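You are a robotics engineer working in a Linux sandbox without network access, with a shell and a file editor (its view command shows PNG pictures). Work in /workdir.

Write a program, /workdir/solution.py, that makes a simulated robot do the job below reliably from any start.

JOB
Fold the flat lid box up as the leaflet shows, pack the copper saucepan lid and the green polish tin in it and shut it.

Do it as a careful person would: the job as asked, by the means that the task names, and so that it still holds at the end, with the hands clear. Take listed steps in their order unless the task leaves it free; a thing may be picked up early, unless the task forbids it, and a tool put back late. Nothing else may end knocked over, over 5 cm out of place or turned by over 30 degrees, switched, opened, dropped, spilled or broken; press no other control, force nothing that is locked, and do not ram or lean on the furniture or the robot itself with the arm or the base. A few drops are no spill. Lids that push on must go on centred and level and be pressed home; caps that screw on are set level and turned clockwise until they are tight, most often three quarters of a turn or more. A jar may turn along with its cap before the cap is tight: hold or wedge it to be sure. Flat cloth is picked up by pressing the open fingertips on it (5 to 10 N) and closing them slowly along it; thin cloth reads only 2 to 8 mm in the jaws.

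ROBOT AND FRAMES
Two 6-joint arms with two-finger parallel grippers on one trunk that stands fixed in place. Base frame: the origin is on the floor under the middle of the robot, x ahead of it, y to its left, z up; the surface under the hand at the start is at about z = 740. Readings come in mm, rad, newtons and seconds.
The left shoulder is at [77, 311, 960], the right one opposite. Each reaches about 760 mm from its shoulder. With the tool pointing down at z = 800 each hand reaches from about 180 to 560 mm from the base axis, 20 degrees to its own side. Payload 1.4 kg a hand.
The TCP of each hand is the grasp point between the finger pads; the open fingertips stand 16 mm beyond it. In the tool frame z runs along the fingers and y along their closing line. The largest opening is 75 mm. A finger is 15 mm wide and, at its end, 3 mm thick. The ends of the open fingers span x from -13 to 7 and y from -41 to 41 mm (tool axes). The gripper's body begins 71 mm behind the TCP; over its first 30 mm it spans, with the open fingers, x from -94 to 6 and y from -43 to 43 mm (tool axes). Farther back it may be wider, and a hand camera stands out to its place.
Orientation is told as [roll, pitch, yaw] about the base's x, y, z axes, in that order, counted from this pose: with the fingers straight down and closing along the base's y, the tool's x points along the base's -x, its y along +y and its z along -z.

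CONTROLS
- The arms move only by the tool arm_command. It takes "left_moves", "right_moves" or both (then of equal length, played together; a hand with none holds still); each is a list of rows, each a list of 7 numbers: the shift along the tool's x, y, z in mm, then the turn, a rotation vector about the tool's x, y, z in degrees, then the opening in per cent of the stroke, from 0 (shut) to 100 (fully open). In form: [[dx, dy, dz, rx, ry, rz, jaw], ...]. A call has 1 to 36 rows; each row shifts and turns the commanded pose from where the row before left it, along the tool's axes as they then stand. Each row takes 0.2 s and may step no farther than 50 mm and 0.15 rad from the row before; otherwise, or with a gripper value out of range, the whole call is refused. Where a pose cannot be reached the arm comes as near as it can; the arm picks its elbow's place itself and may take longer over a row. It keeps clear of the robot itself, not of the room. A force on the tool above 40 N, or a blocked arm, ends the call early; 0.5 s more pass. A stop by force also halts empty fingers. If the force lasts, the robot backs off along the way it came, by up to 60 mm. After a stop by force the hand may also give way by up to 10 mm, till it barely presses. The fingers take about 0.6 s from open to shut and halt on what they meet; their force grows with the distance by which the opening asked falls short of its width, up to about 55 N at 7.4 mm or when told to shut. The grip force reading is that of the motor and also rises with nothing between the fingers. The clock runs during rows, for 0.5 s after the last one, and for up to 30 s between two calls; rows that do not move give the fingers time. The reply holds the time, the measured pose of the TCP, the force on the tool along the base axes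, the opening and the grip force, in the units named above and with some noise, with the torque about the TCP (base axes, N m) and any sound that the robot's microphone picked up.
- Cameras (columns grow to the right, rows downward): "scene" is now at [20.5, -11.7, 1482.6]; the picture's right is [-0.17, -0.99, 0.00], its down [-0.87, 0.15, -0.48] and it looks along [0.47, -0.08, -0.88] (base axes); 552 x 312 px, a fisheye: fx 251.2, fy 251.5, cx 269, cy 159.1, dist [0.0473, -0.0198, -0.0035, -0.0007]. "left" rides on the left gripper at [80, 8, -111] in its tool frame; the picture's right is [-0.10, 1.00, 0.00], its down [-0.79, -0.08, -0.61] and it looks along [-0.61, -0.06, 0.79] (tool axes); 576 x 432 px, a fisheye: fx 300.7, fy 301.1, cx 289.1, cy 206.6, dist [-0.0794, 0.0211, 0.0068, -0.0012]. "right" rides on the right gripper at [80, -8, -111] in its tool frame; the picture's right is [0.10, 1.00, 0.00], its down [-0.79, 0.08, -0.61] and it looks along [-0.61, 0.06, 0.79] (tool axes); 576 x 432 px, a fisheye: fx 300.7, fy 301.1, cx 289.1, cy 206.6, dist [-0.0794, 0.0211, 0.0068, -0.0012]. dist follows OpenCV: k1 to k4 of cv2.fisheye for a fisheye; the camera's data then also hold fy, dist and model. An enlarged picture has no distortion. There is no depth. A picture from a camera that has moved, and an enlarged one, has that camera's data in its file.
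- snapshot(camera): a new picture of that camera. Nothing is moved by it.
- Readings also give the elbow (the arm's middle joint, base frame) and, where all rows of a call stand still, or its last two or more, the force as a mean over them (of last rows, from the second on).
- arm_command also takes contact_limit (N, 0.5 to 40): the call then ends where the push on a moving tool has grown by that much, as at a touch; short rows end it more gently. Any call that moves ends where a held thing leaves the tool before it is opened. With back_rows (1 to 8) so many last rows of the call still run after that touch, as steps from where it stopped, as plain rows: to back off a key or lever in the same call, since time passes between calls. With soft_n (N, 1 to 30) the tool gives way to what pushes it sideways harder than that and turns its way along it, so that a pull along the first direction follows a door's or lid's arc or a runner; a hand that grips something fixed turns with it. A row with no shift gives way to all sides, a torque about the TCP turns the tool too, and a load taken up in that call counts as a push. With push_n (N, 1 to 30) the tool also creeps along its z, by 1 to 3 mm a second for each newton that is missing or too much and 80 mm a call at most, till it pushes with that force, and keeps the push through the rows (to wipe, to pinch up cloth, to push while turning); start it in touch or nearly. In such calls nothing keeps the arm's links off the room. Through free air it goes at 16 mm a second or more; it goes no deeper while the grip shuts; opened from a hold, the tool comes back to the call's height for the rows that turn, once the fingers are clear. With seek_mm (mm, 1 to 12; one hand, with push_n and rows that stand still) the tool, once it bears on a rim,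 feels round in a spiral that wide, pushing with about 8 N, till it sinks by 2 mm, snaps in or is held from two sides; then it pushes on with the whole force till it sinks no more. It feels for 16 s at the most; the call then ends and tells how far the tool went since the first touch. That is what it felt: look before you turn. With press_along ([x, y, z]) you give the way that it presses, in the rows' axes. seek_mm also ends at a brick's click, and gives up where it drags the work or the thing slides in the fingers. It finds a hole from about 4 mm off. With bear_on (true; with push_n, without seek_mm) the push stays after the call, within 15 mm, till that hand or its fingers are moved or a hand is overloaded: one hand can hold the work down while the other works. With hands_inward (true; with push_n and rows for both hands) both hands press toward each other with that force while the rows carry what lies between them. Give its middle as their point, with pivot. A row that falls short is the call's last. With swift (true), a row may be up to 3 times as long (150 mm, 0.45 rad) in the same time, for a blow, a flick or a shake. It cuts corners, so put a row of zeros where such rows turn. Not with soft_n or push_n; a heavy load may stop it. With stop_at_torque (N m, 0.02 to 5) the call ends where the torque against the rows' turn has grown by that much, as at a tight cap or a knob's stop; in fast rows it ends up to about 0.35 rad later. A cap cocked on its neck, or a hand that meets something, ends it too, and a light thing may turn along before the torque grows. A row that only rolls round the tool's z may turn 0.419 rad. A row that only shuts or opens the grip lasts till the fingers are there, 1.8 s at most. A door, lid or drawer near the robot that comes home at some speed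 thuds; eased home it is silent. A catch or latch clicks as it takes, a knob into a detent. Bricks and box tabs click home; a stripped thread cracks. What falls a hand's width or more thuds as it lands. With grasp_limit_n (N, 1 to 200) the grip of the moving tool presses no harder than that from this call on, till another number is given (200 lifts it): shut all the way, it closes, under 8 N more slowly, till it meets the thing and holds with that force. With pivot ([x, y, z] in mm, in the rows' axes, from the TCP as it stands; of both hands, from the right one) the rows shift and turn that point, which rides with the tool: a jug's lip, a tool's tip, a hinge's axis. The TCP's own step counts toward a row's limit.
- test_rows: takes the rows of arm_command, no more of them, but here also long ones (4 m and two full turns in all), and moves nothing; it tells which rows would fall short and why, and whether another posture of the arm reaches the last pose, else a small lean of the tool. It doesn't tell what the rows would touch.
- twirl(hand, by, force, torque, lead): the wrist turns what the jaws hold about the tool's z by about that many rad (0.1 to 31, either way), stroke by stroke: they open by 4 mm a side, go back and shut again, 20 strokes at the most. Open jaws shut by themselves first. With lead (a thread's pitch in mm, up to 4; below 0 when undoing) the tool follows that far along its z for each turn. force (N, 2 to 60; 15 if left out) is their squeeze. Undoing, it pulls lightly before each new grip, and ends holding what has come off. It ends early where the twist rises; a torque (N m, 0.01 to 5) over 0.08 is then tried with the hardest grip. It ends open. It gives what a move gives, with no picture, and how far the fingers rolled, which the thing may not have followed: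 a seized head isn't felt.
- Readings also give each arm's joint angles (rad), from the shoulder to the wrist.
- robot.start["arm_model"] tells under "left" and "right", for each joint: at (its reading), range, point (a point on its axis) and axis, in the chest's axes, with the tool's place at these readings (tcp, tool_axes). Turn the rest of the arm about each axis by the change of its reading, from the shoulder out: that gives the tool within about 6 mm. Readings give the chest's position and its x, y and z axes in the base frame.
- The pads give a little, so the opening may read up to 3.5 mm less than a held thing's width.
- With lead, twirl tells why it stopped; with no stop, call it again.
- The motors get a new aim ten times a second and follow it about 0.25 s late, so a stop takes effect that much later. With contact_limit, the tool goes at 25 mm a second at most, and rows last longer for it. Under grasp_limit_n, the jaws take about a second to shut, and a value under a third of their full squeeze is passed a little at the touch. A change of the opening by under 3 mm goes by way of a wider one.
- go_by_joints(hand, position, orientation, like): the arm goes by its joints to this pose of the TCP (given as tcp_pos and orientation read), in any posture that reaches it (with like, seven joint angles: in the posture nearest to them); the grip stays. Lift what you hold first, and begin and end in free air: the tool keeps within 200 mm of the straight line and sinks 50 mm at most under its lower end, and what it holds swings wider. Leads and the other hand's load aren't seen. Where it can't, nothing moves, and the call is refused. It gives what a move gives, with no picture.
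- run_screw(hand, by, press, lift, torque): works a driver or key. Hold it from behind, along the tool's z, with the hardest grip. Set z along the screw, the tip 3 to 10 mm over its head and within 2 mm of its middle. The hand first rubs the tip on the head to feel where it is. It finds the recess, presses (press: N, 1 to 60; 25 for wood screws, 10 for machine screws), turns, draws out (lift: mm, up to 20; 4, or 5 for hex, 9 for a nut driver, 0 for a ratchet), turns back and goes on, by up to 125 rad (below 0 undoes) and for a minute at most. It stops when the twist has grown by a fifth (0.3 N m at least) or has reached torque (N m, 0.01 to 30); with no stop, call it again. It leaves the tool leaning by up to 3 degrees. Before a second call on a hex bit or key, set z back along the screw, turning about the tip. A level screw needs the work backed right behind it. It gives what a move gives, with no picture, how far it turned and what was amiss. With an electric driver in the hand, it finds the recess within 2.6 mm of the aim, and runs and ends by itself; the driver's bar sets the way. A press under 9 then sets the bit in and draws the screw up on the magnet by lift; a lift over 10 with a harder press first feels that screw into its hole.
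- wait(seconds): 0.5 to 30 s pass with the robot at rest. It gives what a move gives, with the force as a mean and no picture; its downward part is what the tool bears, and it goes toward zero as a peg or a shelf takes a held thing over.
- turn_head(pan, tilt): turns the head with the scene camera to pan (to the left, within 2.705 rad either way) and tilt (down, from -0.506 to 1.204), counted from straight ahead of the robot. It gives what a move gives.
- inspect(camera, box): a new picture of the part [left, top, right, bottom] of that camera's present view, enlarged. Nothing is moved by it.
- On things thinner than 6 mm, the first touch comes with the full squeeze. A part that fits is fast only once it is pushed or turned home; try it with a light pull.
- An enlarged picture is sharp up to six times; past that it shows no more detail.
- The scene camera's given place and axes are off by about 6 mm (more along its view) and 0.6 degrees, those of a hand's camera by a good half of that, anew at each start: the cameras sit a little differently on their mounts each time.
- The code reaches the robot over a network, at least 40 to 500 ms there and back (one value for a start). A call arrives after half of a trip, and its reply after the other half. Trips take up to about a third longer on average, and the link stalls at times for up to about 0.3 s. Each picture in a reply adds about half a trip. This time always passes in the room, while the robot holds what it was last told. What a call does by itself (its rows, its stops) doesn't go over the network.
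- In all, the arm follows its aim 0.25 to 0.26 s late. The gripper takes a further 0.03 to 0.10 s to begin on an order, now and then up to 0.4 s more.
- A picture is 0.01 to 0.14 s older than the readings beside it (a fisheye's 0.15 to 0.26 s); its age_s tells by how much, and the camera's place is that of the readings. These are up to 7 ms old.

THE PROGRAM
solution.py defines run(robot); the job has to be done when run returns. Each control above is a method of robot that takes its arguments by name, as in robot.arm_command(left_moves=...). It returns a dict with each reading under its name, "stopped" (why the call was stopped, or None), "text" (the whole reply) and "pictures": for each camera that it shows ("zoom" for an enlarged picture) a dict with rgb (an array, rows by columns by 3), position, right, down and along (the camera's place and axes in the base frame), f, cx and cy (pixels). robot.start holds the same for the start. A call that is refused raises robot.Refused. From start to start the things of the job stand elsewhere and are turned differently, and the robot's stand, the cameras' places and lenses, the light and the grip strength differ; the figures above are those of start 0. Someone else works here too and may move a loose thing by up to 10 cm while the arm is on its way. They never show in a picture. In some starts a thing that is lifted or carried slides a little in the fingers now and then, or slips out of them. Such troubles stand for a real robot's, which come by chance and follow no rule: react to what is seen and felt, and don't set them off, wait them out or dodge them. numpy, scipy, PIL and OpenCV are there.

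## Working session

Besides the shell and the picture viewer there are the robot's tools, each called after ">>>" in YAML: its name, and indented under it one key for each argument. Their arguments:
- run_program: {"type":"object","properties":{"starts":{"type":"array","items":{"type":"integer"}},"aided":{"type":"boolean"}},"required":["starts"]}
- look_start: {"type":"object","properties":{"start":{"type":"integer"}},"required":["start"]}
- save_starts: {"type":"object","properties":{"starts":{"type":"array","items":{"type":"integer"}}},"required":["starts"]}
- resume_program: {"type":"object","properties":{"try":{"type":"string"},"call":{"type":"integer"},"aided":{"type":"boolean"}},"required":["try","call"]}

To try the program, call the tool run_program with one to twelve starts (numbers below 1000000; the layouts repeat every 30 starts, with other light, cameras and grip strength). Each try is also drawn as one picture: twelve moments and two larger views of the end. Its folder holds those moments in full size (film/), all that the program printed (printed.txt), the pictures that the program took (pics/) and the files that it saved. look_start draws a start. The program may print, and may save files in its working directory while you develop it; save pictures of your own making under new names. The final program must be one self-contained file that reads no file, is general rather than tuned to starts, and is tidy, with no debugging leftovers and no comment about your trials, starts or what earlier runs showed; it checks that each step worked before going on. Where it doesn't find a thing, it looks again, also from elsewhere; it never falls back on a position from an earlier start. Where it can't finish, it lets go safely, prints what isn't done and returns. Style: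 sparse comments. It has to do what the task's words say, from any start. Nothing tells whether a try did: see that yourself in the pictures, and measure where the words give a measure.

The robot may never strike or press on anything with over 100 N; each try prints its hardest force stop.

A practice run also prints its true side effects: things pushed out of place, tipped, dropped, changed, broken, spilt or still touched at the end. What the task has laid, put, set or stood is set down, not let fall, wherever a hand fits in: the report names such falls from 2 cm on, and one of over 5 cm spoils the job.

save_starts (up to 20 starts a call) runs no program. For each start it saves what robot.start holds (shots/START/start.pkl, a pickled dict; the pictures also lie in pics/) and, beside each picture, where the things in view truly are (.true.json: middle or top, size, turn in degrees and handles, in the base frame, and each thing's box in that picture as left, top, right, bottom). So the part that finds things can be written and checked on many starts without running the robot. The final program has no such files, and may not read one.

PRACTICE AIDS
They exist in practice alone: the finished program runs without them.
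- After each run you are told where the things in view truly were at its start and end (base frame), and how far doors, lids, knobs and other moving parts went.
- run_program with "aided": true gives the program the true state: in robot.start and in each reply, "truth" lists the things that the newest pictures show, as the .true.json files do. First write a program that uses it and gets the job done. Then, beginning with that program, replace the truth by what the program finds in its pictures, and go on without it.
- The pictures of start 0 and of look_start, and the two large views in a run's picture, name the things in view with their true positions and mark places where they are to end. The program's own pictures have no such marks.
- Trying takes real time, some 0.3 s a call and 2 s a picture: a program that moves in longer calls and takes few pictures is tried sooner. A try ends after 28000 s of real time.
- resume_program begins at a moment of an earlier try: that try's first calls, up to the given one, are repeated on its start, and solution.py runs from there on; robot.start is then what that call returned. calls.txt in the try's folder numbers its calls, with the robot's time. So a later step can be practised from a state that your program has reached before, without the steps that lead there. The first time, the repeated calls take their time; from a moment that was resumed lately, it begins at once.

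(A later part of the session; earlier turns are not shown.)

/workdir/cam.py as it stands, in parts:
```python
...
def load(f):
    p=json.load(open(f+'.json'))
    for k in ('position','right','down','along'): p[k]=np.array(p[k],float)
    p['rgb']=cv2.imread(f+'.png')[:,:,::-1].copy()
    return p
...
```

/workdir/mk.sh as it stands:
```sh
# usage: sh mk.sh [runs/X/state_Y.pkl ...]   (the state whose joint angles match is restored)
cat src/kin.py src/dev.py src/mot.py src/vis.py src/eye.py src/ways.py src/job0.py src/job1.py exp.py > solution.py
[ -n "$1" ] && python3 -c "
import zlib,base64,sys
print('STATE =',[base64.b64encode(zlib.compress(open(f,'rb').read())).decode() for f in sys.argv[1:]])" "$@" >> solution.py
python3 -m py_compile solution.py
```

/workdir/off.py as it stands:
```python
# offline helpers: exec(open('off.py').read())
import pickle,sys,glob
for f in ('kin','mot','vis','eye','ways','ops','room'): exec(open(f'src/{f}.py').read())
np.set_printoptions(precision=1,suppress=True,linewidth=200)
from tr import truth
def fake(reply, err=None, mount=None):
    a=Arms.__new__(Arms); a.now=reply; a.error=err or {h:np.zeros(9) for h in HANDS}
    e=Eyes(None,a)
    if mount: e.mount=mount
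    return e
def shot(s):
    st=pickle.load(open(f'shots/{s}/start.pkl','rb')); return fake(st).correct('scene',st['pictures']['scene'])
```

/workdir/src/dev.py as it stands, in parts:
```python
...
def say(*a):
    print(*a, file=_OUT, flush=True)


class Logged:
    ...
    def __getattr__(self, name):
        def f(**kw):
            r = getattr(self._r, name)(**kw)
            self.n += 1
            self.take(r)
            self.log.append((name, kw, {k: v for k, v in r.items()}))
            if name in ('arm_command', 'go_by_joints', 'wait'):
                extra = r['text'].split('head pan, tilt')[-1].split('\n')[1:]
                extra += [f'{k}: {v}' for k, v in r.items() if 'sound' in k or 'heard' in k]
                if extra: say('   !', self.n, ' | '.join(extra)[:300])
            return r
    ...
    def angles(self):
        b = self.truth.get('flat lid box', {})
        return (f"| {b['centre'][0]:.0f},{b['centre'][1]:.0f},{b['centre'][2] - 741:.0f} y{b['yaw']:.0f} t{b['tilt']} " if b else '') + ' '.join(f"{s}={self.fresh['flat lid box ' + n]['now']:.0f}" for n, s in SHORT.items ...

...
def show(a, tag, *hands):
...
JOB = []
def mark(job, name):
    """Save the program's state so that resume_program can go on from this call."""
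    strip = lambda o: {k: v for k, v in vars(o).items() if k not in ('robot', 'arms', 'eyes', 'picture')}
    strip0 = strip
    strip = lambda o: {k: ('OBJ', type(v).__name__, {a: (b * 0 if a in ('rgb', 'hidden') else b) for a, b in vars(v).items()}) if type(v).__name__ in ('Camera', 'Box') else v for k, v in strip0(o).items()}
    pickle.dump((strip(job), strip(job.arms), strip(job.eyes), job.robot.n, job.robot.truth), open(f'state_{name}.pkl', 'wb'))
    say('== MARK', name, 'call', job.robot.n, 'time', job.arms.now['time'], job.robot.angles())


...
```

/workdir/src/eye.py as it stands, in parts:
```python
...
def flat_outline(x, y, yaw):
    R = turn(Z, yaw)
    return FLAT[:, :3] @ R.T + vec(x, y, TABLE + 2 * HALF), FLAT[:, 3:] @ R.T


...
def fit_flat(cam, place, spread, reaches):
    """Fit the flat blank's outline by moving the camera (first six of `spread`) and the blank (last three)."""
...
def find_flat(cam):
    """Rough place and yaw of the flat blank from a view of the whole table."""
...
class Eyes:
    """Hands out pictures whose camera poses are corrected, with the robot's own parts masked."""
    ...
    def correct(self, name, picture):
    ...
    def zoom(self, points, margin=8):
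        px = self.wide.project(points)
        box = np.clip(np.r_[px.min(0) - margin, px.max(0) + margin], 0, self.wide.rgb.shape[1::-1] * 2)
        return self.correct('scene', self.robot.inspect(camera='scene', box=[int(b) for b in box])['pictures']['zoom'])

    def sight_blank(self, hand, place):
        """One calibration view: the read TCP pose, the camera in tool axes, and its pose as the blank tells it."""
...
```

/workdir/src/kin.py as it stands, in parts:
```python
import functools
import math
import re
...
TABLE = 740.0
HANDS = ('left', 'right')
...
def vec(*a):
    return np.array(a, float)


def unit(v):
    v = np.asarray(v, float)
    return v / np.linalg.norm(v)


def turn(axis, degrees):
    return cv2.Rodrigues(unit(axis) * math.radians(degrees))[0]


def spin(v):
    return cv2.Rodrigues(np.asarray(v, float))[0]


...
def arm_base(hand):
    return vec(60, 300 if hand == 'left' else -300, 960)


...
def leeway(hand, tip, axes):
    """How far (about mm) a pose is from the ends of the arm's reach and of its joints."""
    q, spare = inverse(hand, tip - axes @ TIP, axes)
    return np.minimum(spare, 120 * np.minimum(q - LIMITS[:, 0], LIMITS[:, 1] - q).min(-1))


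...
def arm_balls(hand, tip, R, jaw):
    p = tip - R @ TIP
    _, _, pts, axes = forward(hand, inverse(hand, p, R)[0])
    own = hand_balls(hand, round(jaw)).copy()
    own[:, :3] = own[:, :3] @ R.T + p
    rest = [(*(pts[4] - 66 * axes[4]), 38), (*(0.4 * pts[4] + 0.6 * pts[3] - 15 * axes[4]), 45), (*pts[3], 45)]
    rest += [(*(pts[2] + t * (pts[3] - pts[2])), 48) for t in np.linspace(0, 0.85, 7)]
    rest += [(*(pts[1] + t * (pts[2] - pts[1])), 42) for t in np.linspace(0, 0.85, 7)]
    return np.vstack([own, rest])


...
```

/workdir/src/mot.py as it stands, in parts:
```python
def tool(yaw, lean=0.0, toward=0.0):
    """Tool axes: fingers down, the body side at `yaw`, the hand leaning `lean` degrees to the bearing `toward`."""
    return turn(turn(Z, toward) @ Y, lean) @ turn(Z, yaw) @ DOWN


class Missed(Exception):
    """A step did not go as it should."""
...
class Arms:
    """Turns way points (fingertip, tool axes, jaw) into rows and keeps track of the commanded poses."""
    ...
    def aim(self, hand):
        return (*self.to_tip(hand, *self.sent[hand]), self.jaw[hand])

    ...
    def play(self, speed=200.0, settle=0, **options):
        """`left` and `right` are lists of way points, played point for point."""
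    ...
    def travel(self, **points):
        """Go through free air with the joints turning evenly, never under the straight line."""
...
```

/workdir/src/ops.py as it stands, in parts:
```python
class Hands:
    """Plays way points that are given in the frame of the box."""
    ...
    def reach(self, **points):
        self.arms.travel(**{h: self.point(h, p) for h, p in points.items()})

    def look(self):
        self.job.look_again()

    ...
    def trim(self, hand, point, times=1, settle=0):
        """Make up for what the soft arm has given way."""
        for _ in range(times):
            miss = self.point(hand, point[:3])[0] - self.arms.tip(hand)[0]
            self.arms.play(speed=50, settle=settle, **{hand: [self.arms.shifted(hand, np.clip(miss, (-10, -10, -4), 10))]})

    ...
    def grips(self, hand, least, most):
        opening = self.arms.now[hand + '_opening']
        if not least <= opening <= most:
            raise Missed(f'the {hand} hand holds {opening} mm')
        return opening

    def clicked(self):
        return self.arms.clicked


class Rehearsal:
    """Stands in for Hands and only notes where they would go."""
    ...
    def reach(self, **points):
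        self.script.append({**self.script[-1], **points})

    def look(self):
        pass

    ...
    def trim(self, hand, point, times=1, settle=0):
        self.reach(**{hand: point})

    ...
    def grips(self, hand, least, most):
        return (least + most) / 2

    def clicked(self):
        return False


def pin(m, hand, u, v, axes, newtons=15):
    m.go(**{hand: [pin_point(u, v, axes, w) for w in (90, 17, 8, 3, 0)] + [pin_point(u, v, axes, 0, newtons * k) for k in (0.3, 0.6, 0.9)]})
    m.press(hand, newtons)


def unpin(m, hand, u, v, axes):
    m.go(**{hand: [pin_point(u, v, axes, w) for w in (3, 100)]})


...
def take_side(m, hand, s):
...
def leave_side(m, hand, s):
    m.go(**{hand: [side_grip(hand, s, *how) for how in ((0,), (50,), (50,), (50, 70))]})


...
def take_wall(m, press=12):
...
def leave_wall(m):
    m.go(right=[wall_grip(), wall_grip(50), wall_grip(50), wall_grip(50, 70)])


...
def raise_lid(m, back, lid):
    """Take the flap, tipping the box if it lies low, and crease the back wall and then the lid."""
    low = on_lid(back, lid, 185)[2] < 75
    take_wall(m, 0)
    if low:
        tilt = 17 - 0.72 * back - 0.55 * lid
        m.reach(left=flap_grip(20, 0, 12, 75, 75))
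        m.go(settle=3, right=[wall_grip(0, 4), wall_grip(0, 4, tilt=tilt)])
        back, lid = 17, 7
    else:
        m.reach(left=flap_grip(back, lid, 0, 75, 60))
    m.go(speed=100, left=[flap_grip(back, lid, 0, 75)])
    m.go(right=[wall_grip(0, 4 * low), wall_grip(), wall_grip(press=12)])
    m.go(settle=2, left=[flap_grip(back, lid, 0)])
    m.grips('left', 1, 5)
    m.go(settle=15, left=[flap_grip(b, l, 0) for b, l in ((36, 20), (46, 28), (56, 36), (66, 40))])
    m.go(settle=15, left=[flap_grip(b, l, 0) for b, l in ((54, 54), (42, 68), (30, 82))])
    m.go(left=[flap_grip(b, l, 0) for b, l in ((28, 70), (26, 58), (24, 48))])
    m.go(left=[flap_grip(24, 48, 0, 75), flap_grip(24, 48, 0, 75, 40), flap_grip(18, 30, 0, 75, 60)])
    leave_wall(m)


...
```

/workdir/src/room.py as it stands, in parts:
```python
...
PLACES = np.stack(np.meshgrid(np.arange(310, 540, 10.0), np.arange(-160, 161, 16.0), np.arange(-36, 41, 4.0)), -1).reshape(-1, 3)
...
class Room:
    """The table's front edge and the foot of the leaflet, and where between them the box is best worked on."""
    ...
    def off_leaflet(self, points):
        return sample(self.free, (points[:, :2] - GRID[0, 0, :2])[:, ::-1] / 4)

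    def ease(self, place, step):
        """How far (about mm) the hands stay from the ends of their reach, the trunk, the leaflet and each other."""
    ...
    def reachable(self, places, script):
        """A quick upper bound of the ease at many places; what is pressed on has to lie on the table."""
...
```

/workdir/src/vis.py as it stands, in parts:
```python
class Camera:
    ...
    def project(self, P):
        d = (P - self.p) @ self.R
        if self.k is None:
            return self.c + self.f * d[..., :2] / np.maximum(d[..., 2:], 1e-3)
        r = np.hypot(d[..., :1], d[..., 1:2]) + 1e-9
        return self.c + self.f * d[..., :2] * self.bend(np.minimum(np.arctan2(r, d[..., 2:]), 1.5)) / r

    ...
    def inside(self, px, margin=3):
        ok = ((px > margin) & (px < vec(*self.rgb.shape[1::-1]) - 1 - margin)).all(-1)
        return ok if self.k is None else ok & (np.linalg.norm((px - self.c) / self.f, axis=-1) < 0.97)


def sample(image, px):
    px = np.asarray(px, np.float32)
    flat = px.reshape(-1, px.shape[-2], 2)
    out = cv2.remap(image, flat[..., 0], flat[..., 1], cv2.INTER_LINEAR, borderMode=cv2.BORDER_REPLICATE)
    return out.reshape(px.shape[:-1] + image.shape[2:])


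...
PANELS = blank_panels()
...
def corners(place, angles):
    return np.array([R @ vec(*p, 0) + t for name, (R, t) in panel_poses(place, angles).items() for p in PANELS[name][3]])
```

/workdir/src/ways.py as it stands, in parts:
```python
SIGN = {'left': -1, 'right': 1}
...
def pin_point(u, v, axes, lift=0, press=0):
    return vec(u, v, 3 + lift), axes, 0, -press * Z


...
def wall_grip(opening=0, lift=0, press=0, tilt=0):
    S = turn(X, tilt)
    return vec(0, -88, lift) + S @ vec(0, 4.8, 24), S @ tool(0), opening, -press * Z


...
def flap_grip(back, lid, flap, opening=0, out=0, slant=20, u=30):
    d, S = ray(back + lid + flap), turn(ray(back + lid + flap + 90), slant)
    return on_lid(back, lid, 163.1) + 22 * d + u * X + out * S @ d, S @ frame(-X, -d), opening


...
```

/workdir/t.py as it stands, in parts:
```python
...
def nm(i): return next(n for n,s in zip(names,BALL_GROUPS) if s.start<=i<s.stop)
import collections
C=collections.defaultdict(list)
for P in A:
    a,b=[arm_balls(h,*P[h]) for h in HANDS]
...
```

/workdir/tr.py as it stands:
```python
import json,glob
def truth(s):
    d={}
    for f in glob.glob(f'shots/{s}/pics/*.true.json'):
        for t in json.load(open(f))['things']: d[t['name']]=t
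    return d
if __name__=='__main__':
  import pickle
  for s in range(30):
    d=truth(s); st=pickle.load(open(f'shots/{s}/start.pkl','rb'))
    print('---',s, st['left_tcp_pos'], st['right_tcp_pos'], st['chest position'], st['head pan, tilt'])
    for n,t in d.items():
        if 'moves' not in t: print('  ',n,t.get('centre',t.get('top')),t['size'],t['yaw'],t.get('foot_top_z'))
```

```bash
cd /workdir && cp f2.py feas.py && cat > f2.py <<'EOF'
exec(open('off.py').read())
from functools import partial as P
room=Room(shot(20)); sc=Rehearsal(P(raise_lid,back=0,lid=0)).script
for pl in ((410,-15,10),(410,30,0),(450,40,10)): print([round(room.ease(vec(*pl),st)) for st in sc])
SC=[Rehearsal(P(fold_side,s=s,hand=h,flat=True)).script for s in (1,-1) for h in HANDS]
for s in range(30):
    room=Room(shot(s)); b=truth(s)['flat lid box']; pl=vec(*b['centre'][:2],b['yaw'])
    print(s,pl,room.edge,[(round(min(room.ease(pl,st) for st in sc)),round(room.reachable(pl[None],sc)[0])) for sc in SC],round(room.off_leaflet(corners(pl,{})).min()))
EOF
python3 f2.py | sed 's/\. / /g; s/  */ /g'
```

```text
[49, 73, 73, 73, 30, 30, 30, 43, 43, 43, 43, 43, 74, 74, 39, -37, -38, -64, -89, 36, 72, 74, 74, 74, 74, 73, 73, 73, 49]
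[46, 67, 67, 67, 25, 25, 25, 46, 46, 46, 46, 46, 68, 68, 49, -10, -36, -64, -89, 51, 68, 68, 68, 68, 59, 59, 59, 59, 46]
[-6, 12, 12, 12, 12, 11, 36, 36, 11, 12, 12, 12, 12, 12, 12, -28, -31, -60, -87, 12, 12, 12, 12, 12, 12, 12, 12, 12, -6]
0 [ 452 -106 11.] 282.0 [(-112, -112), (-46, -46), (8, 4), (41, 18)] 101
1 [333 -13 -8.] 206.0 [(3, 3), (42, 18), (-27, -26), (-27, -38)] 66
2 [ 457 -174 34.] 290.0 [(-105, -105), (-142, -49), (-150, -77), (-12, -11)] 429
3 [491 97 -1.] 326.0 [(-76, -76), (-157, -157), (-7, -7), (-6, -6)] 86
4 [435 12 16.] 214.0 [(-31, -31), (-88, -88), (39, 18), (46, 18)] -7
5 [399 105 27.] 230.0 [(38, 18), (-128, -128), (0, 0), (37, 18)] 104
6 [ 364 -111 8.] 194.0 [(-53, -53), (19, 18), (0, 5), (2, 17)] 84
7 [410 31 -24.] 234.0 [(-51, -51), (-13, -13), (54, 18), (-12, 11)] 6
8 [476 86 -11.] 282.0 [(-75, -75), (-121, -121), (32, 18), (9, 9)] 47
9 [509 12 28.] 318.0 [(-76, -76), (-160, -160), (-55, -55), (31, 18)] 41
10 [429 107 -27.] 230.0 [(-39, -39), (-61, -61), (37, 18), (-101, 11)] 35
11 [431 17 -10.] 282.0 [(-64, -64), (-51, -51), (46, -1), (38, -17)] 76
12 [491 71 -1.] 290.0 [(-85, -85), (-143, -143), (5, 5), (13, 12)] 42
13 [326 -13 14.] 194.0 [(36, 18), (16, 16), (-27, -34), (-27, -13)] 109
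14 [363 100 7.] 190.0 [(30, 18), (-72, -72), (-1, 8), (2, 18)] 117
15 [ 471 -157 -17.] 318.0 [(-203, -203), (-26, -26), (-31, -31), (-63, -63)] 18
16 [ 449 -150 28.] 230.0 [(-99, -99), (-80, -45), (-160, -38), (15, 16)] 54
17 [ 412 -109 16.] 234.0 [(-72, -72), (-13, -13), (-8, 12), (51, 18)] 68
18 [479 108 6.] 326.0 [(-54, -54), (-164, -164), (-18, -18), (-3, -8)] 98
19 [504 -27 33.] 282.0 [(-75, -75), (-143, -143), (-122, -49), (37, 18)] 27
20 [486 41 18.] 334.0 [(-63, -63), (-147, -147), (-22, -22), (37, 14)] 87
21 [379 -1 -12.] 226.0 [(-32, -32), (5, 5), (18, 6), (14, -13)] 28
22 [360 1 5.] 230.0 [(9, 9), (-7, -7), (-3, -34), (-1, -26)] 176
23 [483 128 -11.] 226.0 [(-68, -68), (-150, -150), (4, 4), (-27, -27)] 14
24 [505 -10 29.] 334.0 [(-78, -78), (-148, -148), (-68, -47), (39, 18)] 19
25 [478 -24 7.] 242.0 [(-100, -100), (-98, -98), (33, 18), (49, 18)] 51
26 [456 -29 -6.] 286.0 [(-103, -103), (-60, -60), (42, 15), (37, 6)] 112
27 [475 -92 33.] 274.0 [(-78, -78), (-91, -91), (-175, -25), (20, 18)] 50
28 [ 505 -107 21.] 234.0 [(-137, -137), (-104, -104), (-87, -32), (16, 16)] 16
29 [417 -74 -6.] 282.0 [(-96, -96), (-8, -8), (34, -20), (47, -29)] 82
```

```bash
cd /workdir && python3 - <<'EOF'
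s=open('/workdir/src/ops.py').read()
s=s.replace("[flap_grip(b, l, 0) for b, l in ((36, 20), (46, 28), (56, 36), (66, 40))]","[flap_grip(*how) for how in ((36, 20, 0), (46, 28, 0), (56, 34, -5), (66, 38, -14))]")
s=s.replace("[flap_grip(b, l, 0) for b, l in ((54, 54), (42, 68), (30, 82))]","[flap_grip(*how) for how in ((52, 52, -16), (38, 68, -18), (24, 83, -20))]")
s=s.replace("[flap_grip(b, l, 0) for b, l in ((28, 70), (26, 58), (24, 48))]","[flap_grip(*how) for how in ((24, 70, -12), (24, 58, -5), (24, 48, 0))]")
open('/workdir/src/ops.py','w').write(s)
EOF
cat > f2.py <<'EOF'
exec(open('off.py').read())
from functools import partial as P
room=Room(shot(20)); sc=Rehearsal(P(raise_lid,back=0,lid=0)).script
for pl in ((410,-15,10),(410,30,0)): print([round(room.ease(vec(*pl),st)) for st in sc])
ims=[]
for s in (2,4,6,18):
    cam=shot(s); room=Room(cam); im=sample(cam.rgb,cam.project(GRID)).copy(); im[abs(room.free)<5]=(255,0,0); im[GRID[...,0]==room.edge]=(0,255,0); ims.append(im[::-1,::-1,::-1])
cv2.imwrite('pics/a.png',np.vstack([np.hstack(ims[:2]),np.hstack(ims[2:])]))
EOF
python3 f2.py
```

```text
[49, 73, 73, 73, 30, 30, 30, 43, 43, 43, 43, 43, 74, 74, 56, 33, 45, 52, 61, 74, 74, 74, 74, 74, 74, 73, 73, 73, 49]
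[46, 67, 67, 67, 25, 25, 25, 46, 46, 46, 46, 46, 68, 68, 59, 46, 54, 60, 68, 68, 68, 68, 68, 68, 59, 59, 59, 59, 46]
```

View /workdir/pics/a.png

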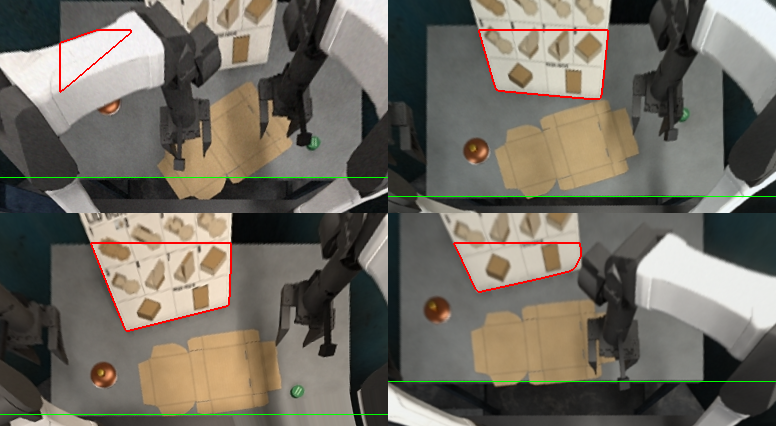

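```bash
cd /workdir && python3 - <<'EOF'
s=open('/workdir/src/kin.py').read()
s=s.replace("""    rest += [(*(pts[2] + t * (pts[3] - pts[2])), 48) for t in np.linspace(0, 0.85, 7)]
""","""    crank = pts[3] + 0.97 * spin(0.2402 * axes[2]) @ (pts[2] - pts[3])
    rest += [(*pts[2], 48)] + [(*(crank + t * (pts[3] - crank)), 42) for t in np.linspace(0, 0.85, 6)]
""")
open('/workdir/src/kin.py','w').write(s)
s=open('/workdir/src/ops.py').read()
s=s.replace('''    def clicked(self):
        return self.arms.clicked
''','''    def move_to(self, place):
        self.job.place = place
''').replace('''    def clicked(self):
        return False
''','''    def move_to(self, place):
        pass
''')
s+='''

def drag(m, hand, u, v, place, heading=0 * Z):
    """Slide the flat blank under a pressing fingertip."""
    axes = tool(70 * SIGN[hand], 25, -110 * SIGN[hand])
    m.reach(**{hand: pin_point(u, v, axes, 90)})
    m.look()
    pin(m, hand, u, v, axes, 10)
    m.move_to(place)
    m.go(speed=50, **{hand: [(vec(u, v, 2), axes, 0, 3 * heading - 10 * Z)]})
    m.go(speed=50, **{hand: [pin_point(u, v, axes, 0, 3)]})
    unpin(m, hand, u, v, axes)


def shift_by_side(m, hand, s, place):
    grip = take_side(m, hand, s)
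    m.go(**{hand: [grip(0, 2)]})
    m.move_to(place)
    m.go(speed=80, settle=1, **{hand: [grip(0, 2)]})
    leave_side(m, hand, s)


def shift_by_wall(m, place):
    take_wall(m, 0)
    m.go(right=[wall_grip(0, 3)])
    m.move_to(place)
    m.go(speed=80, settle=1, right=[wall_grip(0, 3)])
    leave_wall(m)


def pack(m, item, over):
    """Bring a held item in over the walls, at first as high as `over`, and set it down on the base."""
    def point(lift, opening=0, out=0):
        return vec(item.seat[0], item.seat[1] - SIGN[item.hand] * out, item.grip + 3 + lift), tool(item.yaw), opening
    m.reach(**{item.hand: point(over, out=item.approach)})
    m.go(speed=150, **{item.hand: [point(over, out=item.approach / 2), point(68)]})
    m.grips(item.hand, item.width - 8, item.width + 5)
    m.trim(item.hand, point(68))
    m.go(speed=80, settle=1, **{item.hand: [point(w) for w in (14, 8, 4, 1, 0)]})
    m.go(settle=1, **{item.hand: [point(0, item.width + 14)]})
    m.go(speed=120, **{item.hand: [point(85, item.width + 14), point(over, item.width + 14, item.approach / 2)]})
'''
open('/workdir/src/ops.py','w').write(s)
s=open('/workdir/src/kin.py').read()
s=s.replace("import functools\n","import collections\nimport functools\n")
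open('/workdir/src/kin.py','w').write(s)
EOF
cat >> src/room.py <<'EOF'


Item = collections.namedtuple('Item', 'name hand radius level grip width seat yaw approach colour')
PAN_LID = Item('saucepan lid', 'left', 53, 5, 17, 26, (27, 4), -60, 300, lambda r, g, b: (r > 1.45 * g) & (r > 2 * b))
TIN = Item('polish tin', 'right', 25, 9, 4, 48, (-62, -10), 0, 150, lambda r, g, b: (g > 1.2 * r) & (g > 1.15 * b))


def spot(cam, item, grey):
    """Where the round patch of an item's colour lies on the table, or None."""
    grid = np.stack(np.meshgrid(np.arange(170, 880, 1.5), np.arange(-620, 780, 1.5), TABLE + item.level, indexing='ij'), -1)[:, :, 0]
    px = cam.project(grid)
    rgb = (cv2.GaussianBlur(cam.rgb, (0, 0), 0.8) + np.float32(2)) / grey
    mask = sample(np.uint8(item.colour(*np.moveaxis(rgb, 2, 0)) & (rgb.max(2) > 0.2) & (cam.hidden == 0)), px) * cam.inside(px)
    mask = cv2.morphologyEx(cv2.morphologyEx(mask, cv2.MORPH_CLOSE, np.ones((5, 5))), cv2.MORPH_OPEN, np.ones((3, 3)))
    best, found = 0.3, None
    for contour in cv2.findContours(mask, cv2.RETR_EXTERNAL, cv2.CHAIN_APPROX_SIMPLE)[0]:
        (j, i), radius = cv2.minEnclosingCircle(contour)
        filled = math.sqrt(cv2.contourArea(cv2.convexHull(contour)) / math.pi)
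        misfit = max(abs(1.5 * r / item.radius - 1) for r in (radius / 1.08, filled))
        if misfit < best:
            best, found = misfit, grid[0, 0, :2] + 1.5 * vec(i, j)
    return found
EOF
cat > src/job.py <<'EOF'


class Unfinished(Exception):
    """The job cannot be taken any further."""


SIDES = {1: '+', -1: '-'}


class Job:
    def __init__(self, robot):
        self.robot = robot
        self.arms = Arms(robot)
        self.eyes = Eyes(robot, self.arms)
        self.angles = dict.fromkeys(PANELS, 0.0)
        self.place = self.room = None

    def park(self):
        self.arms.travel(**{h: (vec(250, -530 * SIGN[h], 950), tool(-30 * SIGN[h]), 100) for h in HANDS})

    def back_off(self):
        """Let go of everything and draw both hands back along their fingers."""
        for away, up in ((0, 0), (45, 0), (15, 50)):
            ways = {}
            for h in HANDS:
                tip, axes = self.arms.tip(h)
                if abs(tip[1]) < 480 or tip[2] < TABLE + 150:
                    ways[h] = [(tip - away * axes[:, 2] + up * Z, axes, min(100, self.arms.now[h + '_opening'] / 0.75 + 25 * (away == 0)))]
            if ways:
                with contextlib.suppress(Stopped):
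                    self.arms.play(speed=80, settle=2, grasp_limit_n=200, **ways)

    def survey(self):
        self.park()
        self.robot.turn_head(pan=0.1, tilt=1.1)
        score, place = find_flat(self.eyes.look('scene'))
        cam = self.eyes.zoom(flat_outline(*place)[0])
        x, support = fit_flat(cam, place, vec(5, 5, 8, 0.5, 0.5, 0.5, 50, 50, 20), (20, 12, 6, 3, 3))
        self.eyes.mount['scene'], self.place = x[:6], place + x[6:]
        self.room = Room(self.eyes.correct('scene', self.eyes.picture))
        say('blank', round(score, 2), self.place, support, x[:6], self.room.edge)

    def calibrate(self, hand):
        s, views = SIGN[hand], []
        middle = vec(np.clip(self.place[0], 350, 420), np.clip(self.place[1], -40, 20) + (90 if hand == 'left' else 0), TABLE)
        for x, y, z, yaw, lean, toward in ((-20, -70, 90, -45, 10, -130), (0, -40, 100, 0, 40, -90), (30, 0, 100, 35, 25, -140),
                                           (0, -50, 100, 90, 25, -150), (-30, -70, 90, 80, 5, -90), (-20, -30, 110, 10, 5, -130)):
            point = middle + vec(x, s * y, z), tool(s * yaw, lean, s * toward), 100
            self.arms.travel(**{hand: point})
            views.append(self.eyes.sight_blank(hand, self.place))
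        self.park()
        self.look_again(3)
        views = [v for v in views if v]
        e = self.eyes.calibrate(hand, views)
        say(hand, len(views), round(e, 2), np.degrees(self.arms.error[hand][:6]), self.arms.error[hand][6:], self.eyes.mount[hand])

    def observe(self):
        self.eyes.zoom(corners(self.place, self.angles), 14)

    def look_again(self, allowed=15):
        before = self.place
        self.observe()
        if np.linalg.norm((self.place - before) * vec(1, 1, 2.5)) > allowed:
            raise Missed('the box has moved')

    def find(self, item):
        for lookout in (None, (330, 330), (400, 520), (330, 100)):
            if lookout:
                self.arms.travel(**{item.hand: (vec(lookout[0], -SIGN[item.hand] * lookout[1], 960), tool(0), 100)})
            for camera in ('scene', item.hand):
                found = spot(self.eyes.look(camera), item, self.room.grey)
                if found is not None:
                    return found
        raise Unfinished(f'the {item.name} is nowhere to be seen')

    def in_box_frame(self, xy, place=None):
        place = self.place if place is None else place
        return (xy - place[:2]) @ turn(Z, place[2])[:2, :2]

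    def pick(self, item, xy):
        """Grip an item from as upright as the reach allows; tells the way point of the grip."""
        hand, arms = item.hand, self.arms
        for _ in range(3):
            tip = vec(*xy, TABLE + item.grip)
            bearing = math.degrees(math.atan2(*(tip - arm_base(hand))[1::-1]))
            leans = [tool(bearing, lean, bearing + 180) for lean in (0, 10, 20, 30, 38, 44, 49)]
            axes = next((R for R in leans if min(leeway(hand, tip - d * R[:, 2], R) for d in (0, 70)) > 10), leans[-1])
            arms.travel(**{hand: (tip - 70 * axes[:, 2], axes, 100)})
            seen = spot(self.eyes.look(hand), item, self.room.grey)
            say(item.name, xy, seen, self.robot.truth.get(('green ' if item is TIN else 'copper ') + item.name, {}).get('centre'))
            if seen is None:
                raise Missed(f'the {item.name} is not under the hand')
            moved, xy = np.linalg.norm(seen - xy), seen
            if moved < 20:
                break
        tip = vec(*xy, TABLE + item.grip) + (3 * axes[:, 0] + 8 * axes[:, 2]) * vec(1, 1, 0)
        arms.play(speed=120, **{hand: [(tip - 22 * axes[:, 2], axes, 100)]})
        tip += np.clip(arms.aim(hand)[0] - arms.tip(hand)[0], -6, 6)
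        arms.play(speed=50, settle=3, **{hand: [(tip, axes, 100), (tip, axes, 100), (tip, axes, 0)]})
        say('grip', arms.now[hand + '_opening'], arms.tip(hand)[0], arms.now[hand + '_ft_force'])
        Hands(self).grips(hand, item.width - 8, item.width + 5)
        return tip, axes

    def set_aside(self, item, xy, goal):
        hand, arms = item.hand, self.arms
        tip, axes = self.pick(item, xy)
        there, free = vec(*goal, tip[2]), (item.width + 20) / 0.75
        arms.play(speed=100, **{hand: [(tip + 10 * Z, axes, 0), (there + 10 * Z, axes, 0), (there + 4 * Z, axes, 0), (there, axes, 0)]})
        arms.play(speed=100, **{hand: [(there, axes, free), (there, axes, free), (there - 70 * axes[:, 2], axes, free)]})

    def make_room(self, places):
        """Move the items out of the way of the box and the hands."""
        for item in (PAN_LID, TIN):
            def in_the_way(xy, margin=0):
                return any((abs(self.in_box_frame(xy, p) - vec(0, 52)) < vec(170, 312) + item.radius + margin).all() for p in places)
            xy = self.find(item)
            if in_the_way(xy):
                goal = vec(np.clip(xy[0], self.room.edge + 90, 500), xy[1])
                while in_the_way(goal, 60) and -440 < goal[1] < 580:
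                    goal[1] -= 10 * SIGN[item.hand]
                self.set_aside(item, xy, goal)
                self.park()

    def handles(self):
        """The ways in which the box can be moved as it now is."""
        if self.angles['inner'] > 70:
            return [shift_by_wall]
        standing = [functools.partial(shift_by_side, hand=h, s=s) for s, tag in SIDES.items() for h in HANDS if self.angles['side' + tag] > 60]
        return standing or [functools.partial(drag, hand=h, u=u, v=-50 * SIGN[h]) for h in HANDS for u in (-40, 40)]

    def plan(self, script):
        """Where the box should stand for these way points, and the move that takes it there."""
        outline = corners(vec(0, 0, 0), self.angles)
        score, ease, place = self.room.best(self.place[None], np.zeros(1), script, outline)
        move = None
        for handle in self.handles():
            steps = Rehearsal(functools.partial(handle, place=None)).script
            if self.room.reachable(self.place[None], steps)[0] < 0 or min(self.room.ease(self.place, step) for step in steps) < -3:
                continue
            slides = getattr(handle, 'func', None) is drag
            places = np.unique(PLACES * vec(1, 1, 0), axis=0) + self.place * Z if slides else PLACES
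            costs = 6 + np.linalg.norm((places - self.place) * vec(0.02, 0.02, 0.08), axis=1)
            found = self.room.best(places, costs, script + steps, outline, score)
            if found:
                score, ease, place = found
                move = functools.partial(handle, place=place, **({'heading': unit(place - self.place)} if slides else {}))
        say('plan', self.place, '->', place, round(ease), move and getattr(move, 'keywords', None))
        return place, move

    def stage(self, operation):
        script = Rehearsal(operation).script
        for _ in range(3):
            place, move = self.plan(script)
            if self.angles['lid'] < 25:
                self.make_room(np.linspace(self.place, place, 4)[1:])
            if move is None:
                return
            move(Hands(self))
            self.park()
            self.observe()

    def carry_out(self, operation, **how):
        operation = functools.partial(operation, **how)
        self.stage(operation)
        operation(Hands(self))

    def until(self, name, done, action, tries=4):
        """Repeat an action until a look at the box shows it done."""
        for attempt in range(tries):
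            if done():
                return
            say('>>', name, attempt)
            try:
                action(attempt)
                self.park()
            except Missed as why:
                say('MISSED', name, why)
                self.back_off()
                self.park()
            self.observe()
            mark(self, name.replace(' ', '_') + str(attempt))
        if not done():
            raise Unfinished(name)

    def under(self, panel, degrees):
        return [s for s, tag in SIDES.items() if self.angles[panel + tag] < degrees]

    def fold_a_side(self, attempt):
        outline = corners(vec(0, 0, 0), self.angles)
        choices = [dict(s=s, hand=h, flat=self.angles['side' + SIDES[s]] < 14) for s in self.under('side', 66) for h in HANDS[::-1]]
        how = max(choices, key=lambda how: self.room.best(self.place[None], np.zeros(1), Rehearsal(functools.partial(fold_side, **how)).script, outline)[0])
        say(how)
        self.carry_out(fold_side, **how)

    def packed(self, item):
        return (abs(self.in_box_frame(self.find(item)) - vec(0, 2)) < vec(95, 76) - item.radius).all()

    def put_in(self, item):
        over = corners(self.place, self.angles)[:, 2].max() - TABLE + 18 if item is PAN_LID else 72
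        operation = functools.partial(pack, item=item, over=over)
        self.stage(operation)
        xy = self.find(item)
        if np.linalg.norm(xy - arm_base(item.hand)[:2]) > 455:
            self.set_aside(item, xy, vec(440, -440 * SIGN[item.hand] if item is PAN_LID else -330))
            xy = self.find(item)
        tip, axes = self.pick(item, xy)
        self.arms.play(speed=150, **{item.hand: [(tip + (over + 3) * Z, axes, 0)]})
        Hands(self).grips(item.hand, item.width - 8, item.width + 5)
        operation(Hands(self))

    def work(self):
        a, do = self.angles, self.carry_out
        if self.room is None:
            self.survey()
            for hand in HANDS:
                self.until(hand + ' eye', self.arms.error[hand].any if 0 else lambda: self.arms.error[hand].any(), lambda n: self.calibrate(hand))
        self.until('sides', lambda: not self.under('side', 66), self.fold_a_side, 7)
        for t, ear in ((-1, 'front ear'), (1, 'back ear')):
            self.until(ear + 's', lambda: not self.under(ear, 62), lambda n: do(fold_ears, t=t, sides=self.under(ear, 62)))
        self.until('front wall', lambda: a['front'] > 28, lambda n: do(raise_front))
        self.until('inner wall', lambda: a['inner'] > 70, lambda n: do(roll_front))
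        self.until('tabs', lambda: a['top'] > 82, lambda n: do(lock_front, again=n > 0))
        self.until('back ears again', lambda: not self.under('back ear', 85), lambda n: do(crease_back_ears, sides=self.under('back ear', 85)))
        if a['flap'] < 70:
            self.until('lid', lambda: a['back'] + a['lid'] > 62, lambda n: do(raise_lid, back=a['back'], lid=a['lid']))
        for s, tag in SIDES.items():
            self.until('wing' + tag, lambda: a['wing' + tag] > 84, lambda n: do(fold_wing, s=s, back=a['back'], lid=a['lid'], angle=a['wing' + tag]))
        self.until('flap', lambda: a['flap'] > 73, lambda n: do(fold_flap, back=a['back'], lid=a['lid'], angle=a['flap']))
        for item in (PAN_LID, TIN):
            self.until(item.name, lambda: self.packed(item), lambda n: self.put_in(item))
        self.until('shut', lambda: a['back'] + a['lid'] > 176, lambda n: do(close_lid, back=a['back'], lid=a['lid']), 1)
EOF
sed -i 's/^import collections$/import collections\nimport contextlib/' src/kin.py
sed -i 's#src/job0.py src/job1.py#src/ops.py src/room.py src/job.py#' mk.sh
python3 - <<'EOF'
s=open('/workdir/src/dev.py').read()
s=s.replace("in ('Camera', 'Box')","in ('Camera', 'Room')")
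s=s.replace("""            self.log.append((name, kw, {k: v for k, v in r.items()}))
""","""            self.log.append((name, kw, {**r, 'n': self.n, 'known': {k: t.get('now', [*t.get('centre', [0, 0, 0]), t.get('yaw')]) for k, t in self.truth.items()}, 'fresh': list(self.fresh),
                                        'cal': JOB and r.get('pictures') and pickle.loads(pickle.dumps((JOB[0].arms.error, JOB[0].eyes.mount, JOB[0].place, JOB[0].angles, {k: v for k, v in JOB[0].arms.now.items() if k not in ('pictures', 'truth', 'text')})))}))
""")
s=s.replace("                if extra: say(","                extra = [e for e in extra if 'stops so far' not in e]\n                if extra: say(")
open('/workdir/src/dev.py','w').write(s)
EOF
cat > src/aid.py <<'EOF'


NAMES = {'side-': 'left side', 'side+': 'right side', 'front ear-': 'left front ear', 'front ear+': 'right front ear', 'back ear-': 'left back ear', 'back ear+': 'right back ear', 'front': 'front wall', 'top': 'wall top', 'inner': 'inner wall', 'back': 'back wall', 'lid': 'lid', 'wing-': 'left lid wing', 'wing+': 'right lid wing', 'flap': 'lid flap'}
_play, _observe, _find = Arms.play, Job.observe, Job.find


def _logged_play(self, *a, **k):
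    _play(self, *a, **k)
    who = __import__('sys')._getframe(1)
    if who.f_back.f_code.co_name != 'park' and who.f_back.f_code.co_name != 'calibrate':
        while who.f_code.co_name in ('go', 'reach', 'travel', 'trim', 'press'): who = who.f_back
        show(self, who.f_code.co_name, *[h for h in HANDS if h in k])


def _true_observe(self):
    _observe(self)
    if 'flat lid box' not in self.robot.fresh: self.eyes.look('scene')
    T = self.robot.truth; self.place = vec(*T['flat lid box']['centre'][:2], T['flat lid box']['yaw'])
    self.angles.update({k: T['flat lid box ' + n]['now'] for k, n in NAMES.items() if 'flat lid box ' + n in T})


def _true_packed(self, item):
    cam = self.eyes.zoom(corners(self.place, self.angles), 14)
    t = self.robot.truth.get(('green ' if item is TIN else 'copper ') + item.name)
    say('packed?', spot(cam, item, self.room.grey), t['centre'], t['tilt'])
    return (abs(self.in_box_frame(vec(*t['centre'][:2])) - vec(0, 2)) < vec(95, 76) - item.radius).all()


Arms.play = _logged_play
EOF
sed -i 's#src/job.py exp.py#src/job.py src/aid.py exp.py#' mk.sh
cat > exp.py <<'EOF'


Job.observe, Job.packed = _true_observe, _true_packed


def go(job, a, robot):
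    job.work()
EOF
sh mk.sh && cat > f2.py <<'EOF'
exec(open('off.py').read())
import time
for s in range(30):
    cam=shot(s); room=Room(cam); T=truth(s); o=[]
    st=pickle.load(open(f'shots/{s}/start.pkl','rb'))
    for it,n in ((PAN_LID,'copper saucepan lid'),(TIN,'green polish tin')):
        for c in (cam,fake(st).correct(it.hand,st['pictures'][it.hand])):
            t=time.time(); f=spot(c,it,room.grey); px=c.project(vec(*T[n]['centre'])[None]); vis=c.inside(px)[0] and not sample(c.hidden,px)[0]
            o.append(('-' if not vis else 'MISS') if f is None else str((f-T[n]['centre'][:2]).round().astype(int)))
    print(s,*o,end=' | ')
print(time.time()-t)
EOF
python3 f2.py
```

```text
0 [ 6 14] [11 22] - [-25  -4] | 1 [7 6] [ -5 -13] [12  1] - | 2 - [63 19] [10 -4] [-15  -8] | 3 [ -9 -11] [ -8 -12] [  1 -11] [ 13 -14] | 4 [-19  -1] [ -1 -23] [-16   2] [4 5] | 5 MISS [-15 -34] [ 3 -6] [12 -7] | 6 [ 0 -3] [5 6] [-1 -3] [ 2 -6] | 7 - [-11 -16] [7 6] [16  8] | 8 - [-13 -32] - [17  2] | 9 [-19  -7] MISS [-13   0] - | 10 [-2 -9] [-4  6] [ -2 -15] - | 11 - [-14   3] [ 5 -3] [-10  12] | 12 [11  3] [-19 -16] [18 -9] [-4  8] | 13 [ -1 -13] [31 26] [ -4 -12] [ -1 -12] | 14 [-2  2] [-51 -18] - [-1 22] | 15 [-10   2] [14 15] [-8  4] [-16 -12] | 16 [ 0 11] [0 2] [ 8 -6] [ -9 -23] | 17 [5 5] [7 6] [4 0] [-2 -9] | 18 [1 0] [-1  9] - - | 19 [2 3] [ 7 17] - [-1 -8] | 20 [ 8 -3] [-14  -9] [11 -4] [13  7] | 21 [-5 -6] [ 3 24] [-5 -1] - | 22 MISS MISS [4 2] [18 -2] | 23 [3 9] [ 4 25] [-11   6] [-3 14] | 24 [2 6] [-39 -17] [ 5 11] [-4 -2] | 25 - [-14   7] [13 -4] - | 26 - [-18 -11] [ 16 -11] - | 27 [-2 -1] [-6 -3] - - | 28 [ 4 23] [16  4] [ 3 19] [-20 -21] | 29 [0 4] - [10  0] [-14   4] | 0.05861067771911621
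```

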